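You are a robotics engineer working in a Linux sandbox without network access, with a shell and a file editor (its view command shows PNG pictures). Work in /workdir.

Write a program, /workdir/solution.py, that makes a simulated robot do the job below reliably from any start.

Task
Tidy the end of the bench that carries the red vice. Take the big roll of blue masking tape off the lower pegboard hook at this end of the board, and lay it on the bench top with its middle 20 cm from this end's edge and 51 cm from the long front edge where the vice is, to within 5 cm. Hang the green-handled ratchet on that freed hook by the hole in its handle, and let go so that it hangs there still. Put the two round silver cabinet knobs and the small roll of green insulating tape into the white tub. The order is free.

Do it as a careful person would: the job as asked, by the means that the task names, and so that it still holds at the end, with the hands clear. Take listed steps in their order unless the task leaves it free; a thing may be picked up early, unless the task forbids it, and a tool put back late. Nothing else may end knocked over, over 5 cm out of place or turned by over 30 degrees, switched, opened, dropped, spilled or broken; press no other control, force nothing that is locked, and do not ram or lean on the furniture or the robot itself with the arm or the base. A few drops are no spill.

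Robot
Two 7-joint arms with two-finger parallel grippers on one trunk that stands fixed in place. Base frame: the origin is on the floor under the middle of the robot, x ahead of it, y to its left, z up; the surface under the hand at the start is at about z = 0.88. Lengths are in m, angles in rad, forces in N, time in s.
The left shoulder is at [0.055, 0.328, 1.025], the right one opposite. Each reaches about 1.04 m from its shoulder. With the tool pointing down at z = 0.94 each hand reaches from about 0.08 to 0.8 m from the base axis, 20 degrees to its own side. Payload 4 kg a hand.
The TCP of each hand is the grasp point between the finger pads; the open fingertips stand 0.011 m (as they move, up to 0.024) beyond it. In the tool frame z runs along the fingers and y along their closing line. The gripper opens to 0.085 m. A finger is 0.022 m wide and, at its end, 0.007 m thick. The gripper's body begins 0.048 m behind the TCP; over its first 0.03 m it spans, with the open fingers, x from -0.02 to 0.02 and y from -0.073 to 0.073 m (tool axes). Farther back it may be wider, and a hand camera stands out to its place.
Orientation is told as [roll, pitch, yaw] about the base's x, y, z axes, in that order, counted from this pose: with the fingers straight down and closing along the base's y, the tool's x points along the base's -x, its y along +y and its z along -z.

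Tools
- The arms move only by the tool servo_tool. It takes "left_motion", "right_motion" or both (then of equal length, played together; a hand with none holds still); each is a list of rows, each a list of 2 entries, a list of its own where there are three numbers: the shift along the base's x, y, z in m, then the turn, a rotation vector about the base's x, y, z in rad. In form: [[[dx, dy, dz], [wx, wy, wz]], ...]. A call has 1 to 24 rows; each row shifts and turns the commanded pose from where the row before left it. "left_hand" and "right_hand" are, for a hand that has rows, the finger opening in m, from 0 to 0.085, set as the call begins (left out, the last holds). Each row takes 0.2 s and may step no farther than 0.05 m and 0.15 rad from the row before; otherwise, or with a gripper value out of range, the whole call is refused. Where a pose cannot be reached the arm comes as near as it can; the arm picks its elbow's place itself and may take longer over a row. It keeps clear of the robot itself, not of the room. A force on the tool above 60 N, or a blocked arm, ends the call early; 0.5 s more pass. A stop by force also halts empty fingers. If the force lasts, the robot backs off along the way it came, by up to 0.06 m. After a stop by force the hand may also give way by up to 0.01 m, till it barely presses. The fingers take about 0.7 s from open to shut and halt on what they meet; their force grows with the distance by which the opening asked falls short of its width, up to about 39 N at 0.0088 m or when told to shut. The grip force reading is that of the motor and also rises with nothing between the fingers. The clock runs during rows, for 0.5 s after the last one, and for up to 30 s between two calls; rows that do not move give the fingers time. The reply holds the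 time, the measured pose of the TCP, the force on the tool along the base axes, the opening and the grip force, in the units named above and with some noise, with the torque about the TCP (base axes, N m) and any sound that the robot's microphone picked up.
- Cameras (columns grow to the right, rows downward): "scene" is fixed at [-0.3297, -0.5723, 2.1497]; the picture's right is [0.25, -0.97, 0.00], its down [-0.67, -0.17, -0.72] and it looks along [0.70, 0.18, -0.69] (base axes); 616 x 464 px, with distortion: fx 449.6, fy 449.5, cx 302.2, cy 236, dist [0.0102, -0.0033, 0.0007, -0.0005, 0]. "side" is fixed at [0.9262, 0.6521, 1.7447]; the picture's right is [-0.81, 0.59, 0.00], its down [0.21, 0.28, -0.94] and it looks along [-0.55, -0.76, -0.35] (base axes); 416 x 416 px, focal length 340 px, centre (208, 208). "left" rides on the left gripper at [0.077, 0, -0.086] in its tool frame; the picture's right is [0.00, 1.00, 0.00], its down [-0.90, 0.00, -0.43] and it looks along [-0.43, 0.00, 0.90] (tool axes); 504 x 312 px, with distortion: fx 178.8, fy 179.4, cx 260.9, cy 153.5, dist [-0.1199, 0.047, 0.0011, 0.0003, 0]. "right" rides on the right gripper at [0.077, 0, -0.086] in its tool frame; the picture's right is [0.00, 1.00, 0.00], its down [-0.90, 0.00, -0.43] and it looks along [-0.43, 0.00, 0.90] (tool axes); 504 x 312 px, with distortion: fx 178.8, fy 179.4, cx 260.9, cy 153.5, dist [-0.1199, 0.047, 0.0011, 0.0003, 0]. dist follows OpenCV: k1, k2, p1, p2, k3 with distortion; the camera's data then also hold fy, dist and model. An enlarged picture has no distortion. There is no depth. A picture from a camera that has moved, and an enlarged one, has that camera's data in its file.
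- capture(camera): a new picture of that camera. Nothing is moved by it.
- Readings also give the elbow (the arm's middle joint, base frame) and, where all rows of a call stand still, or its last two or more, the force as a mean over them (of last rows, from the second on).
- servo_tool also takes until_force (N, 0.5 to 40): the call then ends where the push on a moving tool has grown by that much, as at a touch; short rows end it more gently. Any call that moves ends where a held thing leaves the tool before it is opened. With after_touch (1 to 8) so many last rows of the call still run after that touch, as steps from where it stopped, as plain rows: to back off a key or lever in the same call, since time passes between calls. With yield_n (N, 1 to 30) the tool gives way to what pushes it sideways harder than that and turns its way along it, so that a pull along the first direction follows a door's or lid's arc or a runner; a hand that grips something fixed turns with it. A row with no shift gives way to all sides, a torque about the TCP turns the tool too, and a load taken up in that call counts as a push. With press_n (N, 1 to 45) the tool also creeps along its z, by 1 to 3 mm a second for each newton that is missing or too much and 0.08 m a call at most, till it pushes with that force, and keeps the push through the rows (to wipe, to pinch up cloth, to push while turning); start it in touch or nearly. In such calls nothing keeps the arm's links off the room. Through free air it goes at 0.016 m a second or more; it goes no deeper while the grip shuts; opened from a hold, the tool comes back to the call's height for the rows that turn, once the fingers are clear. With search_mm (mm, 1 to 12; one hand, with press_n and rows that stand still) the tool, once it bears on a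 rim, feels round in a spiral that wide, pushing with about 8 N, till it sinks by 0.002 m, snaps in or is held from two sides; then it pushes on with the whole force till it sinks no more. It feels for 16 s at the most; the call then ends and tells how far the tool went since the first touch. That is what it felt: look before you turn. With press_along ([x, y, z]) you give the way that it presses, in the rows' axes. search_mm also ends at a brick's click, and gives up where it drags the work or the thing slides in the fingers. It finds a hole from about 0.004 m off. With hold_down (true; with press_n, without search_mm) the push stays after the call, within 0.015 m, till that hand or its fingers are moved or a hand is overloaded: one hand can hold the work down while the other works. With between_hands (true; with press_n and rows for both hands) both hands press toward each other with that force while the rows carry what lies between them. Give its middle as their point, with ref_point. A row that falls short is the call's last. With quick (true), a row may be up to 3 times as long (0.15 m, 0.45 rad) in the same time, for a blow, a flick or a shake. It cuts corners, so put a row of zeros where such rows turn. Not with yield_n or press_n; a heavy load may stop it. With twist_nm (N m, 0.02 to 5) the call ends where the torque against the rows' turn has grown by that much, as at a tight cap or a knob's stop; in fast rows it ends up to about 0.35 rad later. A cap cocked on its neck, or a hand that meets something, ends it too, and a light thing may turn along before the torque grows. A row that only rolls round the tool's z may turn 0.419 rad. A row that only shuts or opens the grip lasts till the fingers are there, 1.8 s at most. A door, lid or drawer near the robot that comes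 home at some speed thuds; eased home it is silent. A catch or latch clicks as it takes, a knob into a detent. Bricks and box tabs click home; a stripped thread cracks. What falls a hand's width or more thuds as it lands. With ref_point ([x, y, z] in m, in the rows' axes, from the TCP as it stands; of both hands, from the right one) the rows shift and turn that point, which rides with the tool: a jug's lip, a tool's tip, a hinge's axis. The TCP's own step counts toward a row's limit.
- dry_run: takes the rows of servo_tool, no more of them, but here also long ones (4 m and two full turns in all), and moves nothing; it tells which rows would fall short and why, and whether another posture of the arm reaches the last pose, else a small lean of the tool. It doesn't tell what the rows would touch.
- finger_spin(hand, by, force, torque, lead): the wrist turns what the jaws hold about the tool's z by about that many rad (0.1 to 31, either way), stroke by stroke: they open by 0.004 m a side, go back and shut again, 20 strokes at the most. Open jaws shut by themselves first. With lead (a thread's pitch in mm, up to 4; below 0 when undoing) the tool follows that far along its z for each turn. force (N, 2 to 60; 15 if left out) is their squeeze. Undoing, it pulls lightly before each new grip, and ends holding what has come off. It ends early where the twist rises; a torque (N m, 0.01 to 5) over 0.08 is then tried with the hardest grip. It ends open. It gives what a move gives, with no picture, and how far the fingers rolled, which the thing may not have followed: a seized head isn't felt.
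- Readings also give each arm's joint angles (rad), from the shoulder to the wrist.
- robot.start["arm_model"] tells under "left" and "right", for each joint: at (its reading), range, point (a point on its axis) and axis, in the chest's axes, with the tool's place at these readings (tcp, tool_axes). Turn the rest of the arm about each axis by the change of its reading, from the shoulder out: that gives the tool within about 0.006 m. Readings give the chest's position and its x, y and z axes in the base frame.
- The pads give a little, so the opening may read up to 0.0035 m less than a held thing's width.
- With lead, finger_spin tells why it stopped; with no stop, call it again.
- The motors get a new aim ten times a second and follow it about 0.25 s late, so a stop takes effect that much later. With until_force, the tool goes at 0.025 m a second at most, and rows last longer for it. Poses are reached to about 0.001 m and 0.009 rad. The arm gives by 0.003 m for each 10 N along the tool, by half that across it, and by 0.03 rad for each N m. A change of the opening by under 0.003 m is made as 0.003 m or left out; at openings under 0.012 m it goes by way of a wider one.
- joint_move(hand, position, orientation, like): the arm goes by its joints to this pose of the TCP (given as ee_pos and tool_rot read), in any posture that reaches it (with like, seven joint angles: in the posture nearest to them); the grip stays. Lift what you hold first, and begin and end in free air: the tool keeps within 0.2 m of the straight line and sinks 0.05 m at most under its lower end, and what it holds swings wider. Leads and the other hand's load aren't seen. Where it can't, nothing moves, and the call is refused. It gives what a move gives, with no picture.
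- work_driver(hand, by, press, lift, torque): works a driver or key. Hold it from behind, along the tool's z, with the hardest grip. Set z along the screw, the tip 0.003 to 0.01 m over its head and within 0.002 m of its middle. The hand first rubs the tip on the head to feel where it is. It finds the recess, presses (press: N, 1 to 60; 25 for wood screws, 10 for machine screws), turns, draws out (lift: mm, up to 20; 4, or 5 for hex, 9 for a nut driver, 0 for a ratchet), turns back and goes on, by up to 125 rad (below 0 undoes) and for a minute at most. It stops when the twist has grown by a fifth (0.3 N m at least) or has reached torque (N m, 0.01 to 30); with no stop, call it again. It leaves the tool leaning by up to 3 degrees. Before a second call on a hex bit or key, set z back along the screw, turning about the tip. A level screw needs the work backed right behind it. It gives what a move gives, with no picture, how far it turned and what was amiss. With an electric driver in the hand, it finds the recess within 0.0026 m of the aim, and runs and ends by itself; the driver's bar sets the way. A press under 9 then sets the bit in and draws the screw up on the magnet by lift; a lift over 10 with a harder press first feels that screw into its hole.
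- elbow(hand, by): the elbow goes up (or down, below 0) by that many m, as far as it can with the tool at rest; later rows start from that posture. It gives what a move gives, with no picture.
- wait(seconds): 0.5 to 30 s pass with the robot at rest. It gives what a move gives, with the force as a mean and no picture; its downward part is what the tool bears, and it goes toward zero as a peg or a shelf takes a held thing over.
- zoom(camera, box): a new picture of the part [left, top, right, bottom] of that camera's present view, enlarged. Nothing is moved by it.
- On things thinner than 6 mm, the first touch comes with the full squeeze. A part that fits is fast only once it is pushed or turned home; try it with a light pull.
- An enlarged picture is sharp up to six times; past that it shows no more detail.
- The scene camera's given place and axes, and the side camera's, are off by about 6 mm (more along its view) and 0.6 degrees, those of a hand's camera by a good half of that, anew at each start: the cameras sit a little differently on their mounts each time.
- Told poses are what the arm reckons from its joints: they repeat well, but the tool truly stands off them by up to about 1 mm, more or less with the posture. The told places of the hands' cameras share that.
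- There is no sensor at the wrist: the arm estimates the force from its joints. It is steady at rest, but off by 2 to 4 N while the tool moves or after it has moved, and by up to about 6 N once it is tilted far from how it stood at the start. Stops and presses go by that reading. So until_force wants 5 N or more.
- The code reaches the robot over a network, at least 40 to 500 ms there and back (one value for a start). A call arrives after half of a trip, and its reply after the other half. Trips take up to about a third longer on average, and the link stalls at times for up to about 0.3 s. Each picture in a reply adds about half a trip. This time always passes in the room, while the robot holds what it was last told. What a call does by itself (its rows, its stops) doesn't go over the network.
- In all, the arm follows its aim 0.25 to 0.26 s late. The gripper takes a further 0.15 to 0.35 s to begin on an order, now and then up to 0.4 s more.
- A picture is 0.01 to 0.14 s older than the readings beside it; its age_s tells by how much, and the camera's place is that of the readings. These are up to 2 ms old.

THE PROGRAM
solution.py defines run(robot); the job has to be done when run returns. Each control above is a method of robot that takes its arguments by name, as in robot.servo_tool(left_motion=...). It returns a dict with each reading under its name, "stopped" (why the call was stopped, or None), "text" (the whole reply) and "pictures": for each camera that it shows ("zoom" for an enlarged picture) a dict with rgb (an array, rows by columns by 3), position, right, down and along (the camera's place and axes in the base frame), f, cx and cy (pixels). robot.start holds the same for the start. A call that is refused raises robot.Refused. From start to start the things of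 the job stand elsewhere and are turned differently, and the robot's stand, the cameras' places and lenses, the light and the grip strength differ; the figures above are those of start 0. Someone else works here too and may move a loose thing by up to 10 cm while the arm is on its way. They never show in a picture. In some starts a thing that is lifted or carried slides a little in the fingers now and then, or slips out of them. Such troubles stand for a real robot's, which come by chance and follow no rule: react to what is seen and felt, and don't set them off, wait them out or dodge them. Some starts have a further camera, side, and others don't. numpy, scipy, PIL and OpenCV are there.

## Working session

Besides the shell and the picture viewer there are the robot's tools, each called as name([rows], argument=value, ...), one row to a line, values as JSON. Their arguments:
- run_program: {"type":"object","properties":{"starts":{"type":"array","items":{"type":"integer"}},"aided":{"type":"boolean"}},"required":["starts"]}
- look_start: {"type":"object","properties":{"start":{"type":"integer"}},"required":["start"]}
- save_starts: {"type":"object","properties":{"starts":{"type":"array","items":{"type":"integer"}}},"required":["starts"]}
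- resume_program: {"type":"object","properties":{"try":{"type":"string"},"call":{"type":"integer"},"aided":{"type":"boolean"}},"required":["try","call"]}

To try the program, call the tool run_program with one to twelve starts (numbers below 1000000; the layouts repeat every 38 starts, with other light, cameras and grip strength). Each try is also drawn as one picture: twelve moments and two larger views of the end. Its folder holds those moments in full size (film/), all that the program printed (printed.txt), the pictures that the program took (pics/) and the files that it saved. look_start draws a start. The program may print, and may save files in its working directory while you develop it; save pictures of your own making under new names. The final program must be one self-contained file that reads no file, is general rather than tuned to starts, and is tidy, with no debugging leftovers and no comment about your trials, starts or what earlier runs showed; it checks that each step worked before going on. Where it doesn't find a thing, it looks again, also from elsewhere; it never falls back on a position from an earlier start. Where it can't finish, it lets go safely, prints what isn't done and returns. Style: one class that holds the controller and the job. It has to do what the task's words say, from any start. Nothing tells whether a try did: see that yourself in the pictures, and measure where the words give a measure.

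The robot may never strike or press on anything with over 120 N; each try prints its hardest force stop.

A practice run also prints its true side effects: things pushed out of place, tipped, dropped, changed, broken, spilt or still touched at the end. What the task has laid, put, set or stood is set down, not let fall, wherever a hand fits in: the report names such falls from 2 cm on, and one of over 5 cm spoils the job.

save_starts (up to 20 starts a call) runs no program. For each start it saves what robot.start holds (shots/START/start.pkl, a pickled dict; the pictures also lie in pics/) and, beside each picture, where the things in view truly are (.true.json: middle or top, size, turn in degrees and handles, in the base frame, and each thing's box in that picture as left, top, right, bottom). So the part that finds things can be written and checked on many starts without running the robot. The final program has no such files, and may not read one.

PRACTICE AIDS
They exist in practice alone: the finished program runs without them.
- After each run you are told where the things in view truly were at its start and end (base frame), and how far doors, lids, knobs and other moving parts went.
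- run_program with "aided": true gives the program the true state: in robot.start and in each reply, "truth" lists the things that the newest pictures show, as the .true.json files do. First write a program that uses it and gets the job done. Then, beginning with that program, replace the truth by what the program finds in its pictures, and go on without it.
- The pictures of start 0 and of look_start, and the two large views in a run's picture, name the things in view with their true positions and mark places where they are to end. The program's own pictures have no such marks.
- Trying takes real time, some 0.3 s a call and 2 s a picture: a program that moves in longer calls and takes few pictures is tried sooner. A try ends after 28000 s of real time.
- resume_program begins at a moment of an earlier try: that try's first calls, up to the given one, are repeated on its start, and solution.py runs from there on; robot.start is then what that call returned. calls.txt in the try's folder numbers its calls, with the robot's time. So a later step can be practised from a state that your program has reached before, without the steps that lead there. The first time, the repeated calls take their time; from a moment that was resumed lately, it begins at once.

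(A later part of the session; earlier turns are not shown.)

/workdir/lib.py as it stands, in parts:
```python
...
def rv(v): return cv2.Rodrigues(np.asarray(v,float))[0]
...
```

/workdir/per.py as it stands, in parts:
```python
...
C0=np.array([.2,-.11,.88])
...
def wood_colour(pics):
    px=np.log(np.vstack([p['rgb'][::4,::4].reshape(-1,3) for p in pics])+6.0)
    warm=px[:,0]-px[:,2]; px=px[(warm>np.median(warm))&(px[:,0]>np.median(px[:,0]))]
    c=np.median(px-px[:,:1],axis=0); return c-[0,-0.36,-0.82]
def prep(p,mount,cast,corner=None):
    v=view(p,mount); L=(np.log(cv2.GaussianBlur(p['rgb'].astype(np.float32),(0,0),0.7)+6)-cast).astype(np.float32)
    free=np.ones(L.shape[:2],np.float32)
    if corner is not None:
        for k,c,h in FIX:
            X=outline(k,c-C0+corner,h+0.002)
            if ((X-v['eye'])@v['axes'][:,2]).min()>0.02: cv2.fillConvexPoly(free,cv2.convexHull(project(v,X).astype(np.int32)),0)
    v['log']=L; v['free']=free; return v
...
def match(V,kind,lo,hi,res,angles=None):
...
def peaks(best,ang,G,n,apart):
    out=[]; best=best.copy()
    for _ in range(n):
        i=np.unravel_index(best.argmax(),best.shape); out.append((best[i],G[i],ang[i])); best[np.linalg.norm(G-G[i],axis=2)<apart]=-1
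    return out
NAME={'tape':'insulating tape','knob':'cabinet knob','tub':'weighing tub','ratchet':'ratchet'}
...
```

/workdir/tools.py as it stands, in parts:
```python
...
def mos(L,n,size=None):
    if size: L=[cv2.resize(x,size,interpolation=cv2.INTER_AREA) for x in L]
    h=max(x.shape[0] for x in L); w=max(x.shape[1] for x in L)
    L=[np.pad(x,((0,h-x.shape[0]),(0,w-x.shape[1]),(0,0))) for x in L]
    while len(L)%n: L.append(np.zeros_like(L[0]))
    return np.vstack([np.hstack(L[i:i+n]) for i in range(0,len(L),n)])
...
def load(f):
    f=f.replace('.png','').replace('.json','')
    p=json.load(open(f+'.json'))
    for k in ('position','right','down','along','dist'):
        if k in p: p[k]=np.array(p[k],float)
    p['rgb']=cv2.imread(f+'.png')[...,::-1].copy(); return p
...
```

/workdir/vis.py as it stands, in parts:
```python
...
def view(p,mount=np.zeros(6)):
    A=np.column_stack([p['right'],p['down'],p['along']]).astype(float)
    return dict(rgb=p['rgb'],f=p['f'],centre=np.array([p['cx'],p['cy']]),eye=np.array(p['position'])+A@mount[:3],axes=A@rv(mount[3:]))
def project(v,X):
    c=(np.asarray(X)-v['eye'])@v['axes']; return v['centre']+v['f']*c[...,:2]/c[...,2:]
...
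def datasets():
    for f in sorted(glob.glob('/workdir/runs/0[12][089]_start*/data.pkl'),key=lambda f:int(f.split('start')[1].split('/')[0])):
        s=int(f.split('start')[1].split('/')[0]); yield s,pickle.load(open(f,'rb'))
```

```bash
cd /workdir && cat > t.py <<'E'
from per import *
M=pickle.load(open('mounts.pkl','rb')); KIND={v:k for k,v in NAME.items()}; R={k:[] for k in NAME}
for s,d in datasets():
    cast=wood_colour(d['survey']); t=T(s); c=C0+t['off']; seen={}
    for p in d['close']:
        kind=KIND[p['name']]; v=prep(p,M[s],cast,c)
        tr=min(t[p['name']],key=lambda x:np.linalg.norm(project(v,x['centre'])-[252,156])); xy=np.array(tr['centre'][:2]); ya=np.radians(tr['yaw'])
        A=None if kind in('knob','tape') else ya+np.arange(-0.1,0.1,0.01)
        (sc,q,a),=peaks(*match([v],kind,xy-0.012,xy+0.012,0.0007,A),1,0.03)
        e=(q-xy)*1000; 
        if A is not None: e=np.r_[rv([0,0,-ya])[:2,:2]@e,np.degrees(a-ya)]
        R[kind].append('%d:%.2f%s'%(s,sc,e.round(1).tolist()))
for k in R: print(k,*R[k])
E
python3 t.py
```

```text
tape 0:0.93[0.3, 0.3] 1:0.93[0.3, -0.4] 2:0.93[0.3, -1.1] 3:0.92[-0.4, -1.1] 4:0.90[-1.1, -0.4] 5:0.92[-1.1, -1.1] 7:0.91[0.3, 0.3] 8:0.92[-0.4, 0.3] 10:0.91[0.3, -0.4] 12:0.91[0.3, -0.4] 13:0.94[0.3, -1.1] 15:0.52[-0.4, -0.4] 17:0.92[-1.8, 0.3] 20:0.93[-0.4, 1.0] 22:0.92[-0.4, 0.3]
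knob 0:0.96[1.5, 0.1] 0:0.88[0.1, 0.1] 1:0.95[0.1, -0.6] 1:0.93[0.8, -0.6] 2:1.03[0.1, -1.3] 2:0.92[0.8, -1.3] 3:0.95[-0.6, -1.3] 3:0.85[-0.6, -1.3] 4:0.95[0.1, -0.6] 4:1.02[0.1, 0.1] 5:0.96[-0.6, -1.3] 5:0.93[-1.3, -0.6] 7:0.90[0.8, 0.1] 7:0.99[0.8, 0.1] 8:0.70[0.8, 0.1] 8:0.94[-0.6, -0.6] 10:0.65[0.1, -0.6] 10:0.92[0.1, 0.1] 12:0.99[0.1, 0.1] 12:0.85[0.8, 0.1] 13:1.01[0.8, -0.6] 13:0.91[0.1, -0.6] 15:0.76[0.1, -0.6] 15:1.04[0.1, -1.3] 17:0.90[-0.6, -0.6] 17:0.94[-0.6, 0.1] 20:0.59[0.1, 0.8] 20:0.76[0.1, 0.1] 22:0.70[0.1, 0.1] 22:1.04[-0.6, -0.6]
tub 0:1.10[-2.2, 0.3, -0.6] 1:1.08[-4.2, 0.5, 0.0] 2:1.08[2.9, -0.7, 0.0] 3:0.96[4.8, -0.2, 0.0] 4:0.96[4.4, 0.8, 0.0] 5:1.01[-3.5, -0.9, 0.0] 7:1.11[1.3, 0.9, 0.0] 8:1.03[-4.2, -0.2, 0.6] 10:1.07[-2.7, -0.6, 0.0] 12:1.00[5.0, 0.8, -0.0] 13:0.96[-3.4, -0.6, -0.0] 15:0.97[5.4, -0.5, -0.0] 17:1.02[3.6, 0.4, 0.0] 20:0.98[-4.0, 1.0, -0.6] 22:0.96[4.4, 0.1, -0.0]
ratchet 0:0.98[-0.4, -0.6, 0.6] 1:1.09[0.7, 0.0, -0.6] 2:1.02[0.0, 0.9, 0.6] 3:0.92[0.9, 0.3, 0.6] 4:1.06[-0.7, 0.0, -1.7] 5:0.95[-2.1, 0.9, 0.6] 7:1.05[0.5, 0.2, -0.6] 8:1.10[1.3, 0.4, -0.6] 10:1.06[1.2, 0.1, -0.6] 12:1.01[-0.2, -0.7, 0.0] 13:1.02[-0.1, 0.2, -0.6] 15:1.03[0.5, 0.0, -0.6] 17:1.12[-0.6, 1.4, -0.0] 20:1.09[1.0, 0.8, -0.6] 22:1.05[-1.2, -0.4, -0.6]
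```

```bash
cd /workdir && cat > t.py <<'E'
from per import *
from tools import rect as rr
M=pickle.load(open('mounts.pkl','rb')); D=dict(datasets()); L=[];K=[]
def fix(p,m): v=view(p,m); return dict(p,position=v['eye'],right=v['axes'][:,0],down=v['axes'][:,1],along=v['axes'][:,2])
for s in (0,2,17):
    p=[p for p in D[s]['close'] if 'tub' in p['name']][0]; t=T(s)['weighing tub'][0]; a=np.radians(t['yaw'])
    L.append(rr(fix(p,M[s]),[*t['centre'][:2],0.93],[np.cos(a),np.sin(a),0],[np.sin(a),-np.cos(a),0],(-0.085,0.085),(-0.07,0.07),0.00034,0.01))
for s,i in ((8,0),(10,0),(20,0),(20,1),(22,0),(15,0)):
    K.append([p for p in D[s]['close'] if 'knob' in p['name']][i]['rgb'][50:263,145:359,::-1])
K.append(cv2.resize([p for p in D[15]['close'] if 'tape' in p['name']][0]['rgb'][:,95:409,::-1],(214,213)))
a,b=mos(L,3),mos(K,7); cv2.imwrite('view/a.png',mos([a,b],1)[:a.shape[0]+b.shape[0]])
E
python3 t.py
```

```text
(no output)
```

View /workdir/view/a.png

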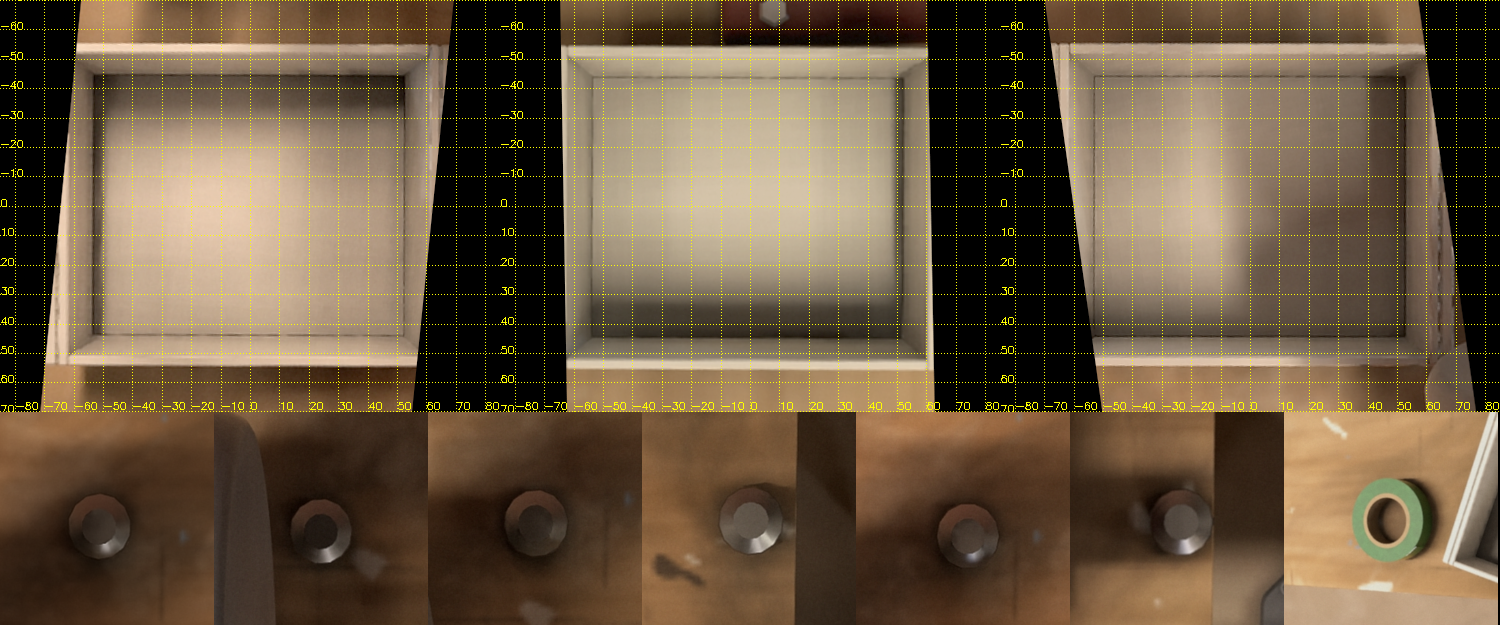

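```bash
cd /workdir
cat > t.py <<'E'
from per import *
from tools import rect as rr
M=pickle.load(open('mounts.pkl','rb')); D=dict(datasets()); L=[]
def fix(p,m): v=view(p,m); return dict(p,position=v['eye'],right=v['axes'][:,0],down=v['axes'][:,1],along=v['axes'][:,2])
for s in (0,3,12,20):
    o=T(s)['off']
    L.append(rr(fix(D[s]['hook'][2],M[s]),o+[.402,-.7815,1.591],[-1,0,0],[0,0,-1],(-0.08,0.08),(-0.08,0.07),0.0004,0.02,0.8))
for s in (0,3,12,20):
    o=T(s)['off']
    L.append(rr(fix(D[s]['hook'][5],M[s]),o+[.402,-.7245,1.650],[-1,0,0],[0,-.41,-.912],(-0.025,0.025),(-0.012,0.035),0.000125,0.01,0.8))
cv2.imwrite('view/a.png',mos(L,4))
E
python3 t.py
```

```text
(no output)
```

View /workdir/view/a.png

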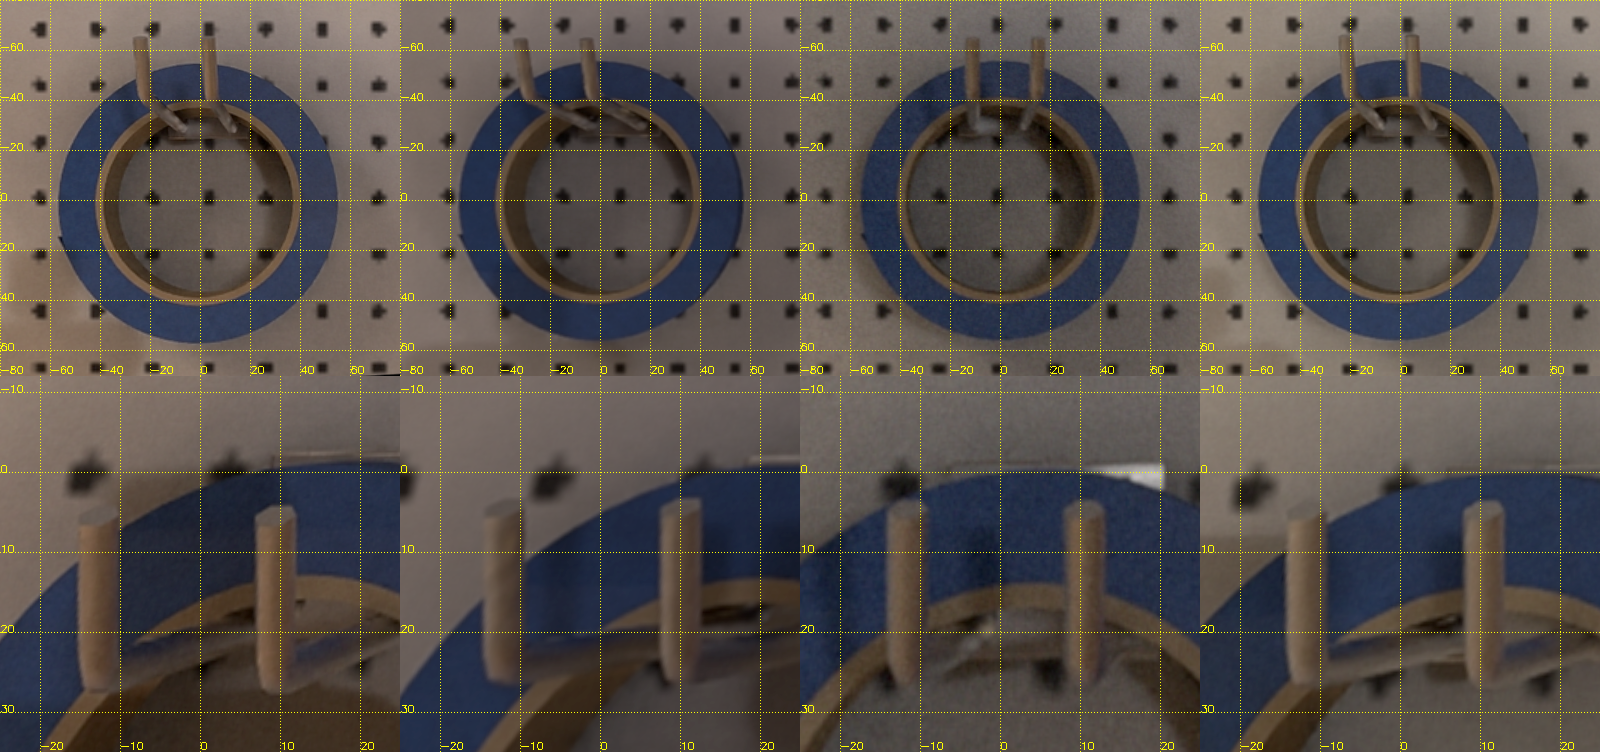

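```bash
cd /workdir && ls && cat lib.py
```

```text
collect1.py
e.py
lib.py
mounts.pkl
per.py
pics
runs
shape.py
shots
show.py
solution.py
start0
t.py
t1.py
t2.py
t3.py
t4.py
t5.py
t6.py
t7.py
tools.py
truth.py
view
vis.py
import numpy as np, cv2, pickle
from scipy.spatial.transform import Rotation as Rot
from scipy.optimize import least_squares
R0=np.diag([-1.,1,-1])
def unit(v): v=np.asarray(v,float); return v/np.linalg.norm(v)
def rv(v): return cv2.Rodrigues(np.asarray(v,float))[0]
def logR(R): return Rot.from_matrix(R).as_rotvec()
def from_rpy(a): return Rot.from_euler('xyz',a).as_matrix()@R0
def to_rpy(R): return Rot.from_matrix(R@R0).as_euler('xyz')
def frame(z,x):
    z=unit(z); x=unit(np.asarray(x,float)-z*np.dot(x,z)); return np.column_stack([x,np.cross(z,x),z])
class Arm:
    def __init__(s,start,side='right'):
        m=start['arm_model'][side]; c=np.array(start['chest position'])
        s.at=np.array(m['at']); s.lim=np.array(m['range']); s.pt=np.array(m['point'])+c
        s.ax=np.array([unit(a) for a in m['axis']]); s.tcp=np.array(m['tcp'])+c; s.R=np.array(m['tool_axes']).T
        u,_,vt=np.linalg.svd(s.R); s.R=u@vt
    def fk(s,q):
        R=np.eye(3); t=np.zeros(3); P=np.zeros((7,3)); A=np.zeros((7,3))
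        for i in range(7):
            P[i]=R@s.pt[i]+t; A[i]=R@s.ax[i]
            r=rv(s.ax[i]*(q[i]-s.at[i])); t=t+R@(s.pt[i]-r@s.pt[i]); R=R@r
        return R@s.tcp+t,R@s.R,P,A
    def ik(s,p,R,q0,n=100,margin=0.05):
        q=np.array(q0,float)
        for _ in range(n):
            t,r,P,A=s.fk(q)
            e=np.r_[p-t,0.3*logR(R@r.T)]
            if np.linalg.norm(e)<2e-4: return q
            J=np.vstack([np.cross(A,t-P).T,0.3*A.T])
            for _ in range(3):
                dq=J.T@np.linalg.solve(J@J.T+1e-4*np.eye(6),e)
                bad=((q<=s.lim[:,0]+margin+1e-6)&(dq<0))|((q>=s.lim[:,1]-margin-1e-6)&(dq>0))
                if not bad.any(): break
                J[:,bad]=0
            dq*=min(1,0.3/max(abs(dq).max(),1e-9))
            q=np.clip(q+dq,s.lim[:,0]+margin,s.lim[:,1]-margin)
        return None
def proj(p,X):
    d=np.asarray(X,float)-p['position']; z=d@p['along']
    x,y=d@p['right']/z,d@p['down']/z
    if 'dist' in p:
        k1,k2,p1,p2,k3=p['dist']; r=x*x+y*y; g=1+k1*r+k2*r*r
        x,y=x*g+2*p1*x*y+p2*(r+2*x*x),y*g+p1*(r+2*y*y)+2*p2*x*y
    return np.stack([p['cx']+p['f']*x,p['cy']+p.get('fy',p['f'])*y],-1)
def ray(p,uv):
    uv=np.asarray(uv,float)
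    return (uv[...,0,None]-p['cx'])/p['f']*p['right']+(uv[...,1,None]-p['cy'])/p['f']*p['down']+p['along']
def onz(p,uv,z):
    d=ray(p,uv); return p['position']+d*((z-p['position'][2])/d[...,2])[...,None]
class Ctl:
    def __init__(s,robot):
        s.robot=robot; s.r=robot.start; s.lens=None
        pic=robot.start['pictures'].get('right')
        if pic is None: pic=robot.capture(camera='right')['pictures']['right']
        s.lens=pic; p,R=s.pose(); s.cmd=(p,R); s.quiet=False
        s.cpos=R.T@(pic['position']-p); s.cax=R.T@np.column_stack([pic['right'],pic['down'],pic['along']])
    def pose(s): return np.array(s.r['right_ee_pos']),from_rpy(s.r['right_tool_rot'])
    def q(s): return np.array(s.r['right_joint angles'])
    def move(s,p,R=None,step=0.04,turn=0.12,**kw):
        p0,Rn=s.cmd; R=Rn if R is None else R; s.cmd=(np.array(p,float),R)
        d=np.asarray(p)-p0; w=logR(R@Rn.T)
        n=int(max(1,np.ceil(np.linalg.norm(d)/step),np.ceil(np.linalg.norm(w)/turn)))
        rows=[[list(d/n),list(w/n)]]*n
        while rows:
            s.r=s.robot.servo_tool(right_motion=rows[:24],**kw); rows=rows[24:]
            if s.r['stopped']: print('STOP',s.r['stopped']); s.cmd=s.pose(); break
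        s.say(p,R)
    def say(s,p,R):
        if s.quiet: return
        a,b=s.pose(); print('at',a,'err',np.round((a-p)*1000,1),np.round(logR(b@R.T),3),'q',s.q(),'F',s.r['right_contact_force'],s.r['right_torque'],'open',s.r['right_opening'],s.r['right_gripper_force'],'t',s.r['clock'])
    def jm(s,p,R,like=None):
        kw={} if like is None else {'like':[float(x) for x in like]}
        s.r=s.robot.joint_move(hand='right',position=[float(x) for x in p],orientation=[float(x) for x in to_rpy(R)],**kw); s.cmd=(np.array(p,float),R); s.say(p,R)
    def grip(s,w):
        s.r=s.robot.servo_tool(right_motion=[[[0,0,0],[0,0,0]]],right_hand=w); print('grip',s.r['right_opening'],s.r['right_gripper_force'],s.r['stopped'])
    def cam(s):
        p,R=s.pose(); A=R@s.cax
        return dict(s.lens,position=p+R@s.cpos,right=A[:,0],down=A[:,1],along=A[:,2])
    def zoom(s,X,k=6):
        u,v=proj(s.cam(),X); w,h=252/k,156/k
        u=np.clip(u,w,504-w); v=np.clip(v,h,312-h)
        return s.robot.zoom(camera='right',box=[int(u-w),int(v-h),int(u+w),int(v+h)])['pictures']['zoom']
    def zs(s,cam,X,w=30):
        u,v=proj(s.robot.start['pictures'][cam] if cam in s.robot.start['pictures'] else s.fixed(cam),X)
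        return s.robot.zoom(camera=cam,box=[int(u-w),int(v-w),int(u+w),int(v+w)])['pictures']['zoom']
    def fixed(s,cam):
        s.robot.start['pictures'][cam]=s.robot.capture(camera=cam)['pictures'][cam]; return s.robot.start['pictures'][cam]
def campose(eye,target,up):
    """tool pose whose camera at eye looks at target, with picture-up toward up"""
    a=unit(np.asarray(target,float)-eye); d=-unit(np.asarray(up,float)-a*np.dot(up,a)); r=np.cross(d,a)
    C=np.column_stack([[0,1,0],unit([-0.902,0,-0.432]),unit([-0.432,0,0.902])])
    R=np.column_stack([r,d,a])@C.T
    return np.asarray(eye)-R@[0.077,0,-0.086],R
```

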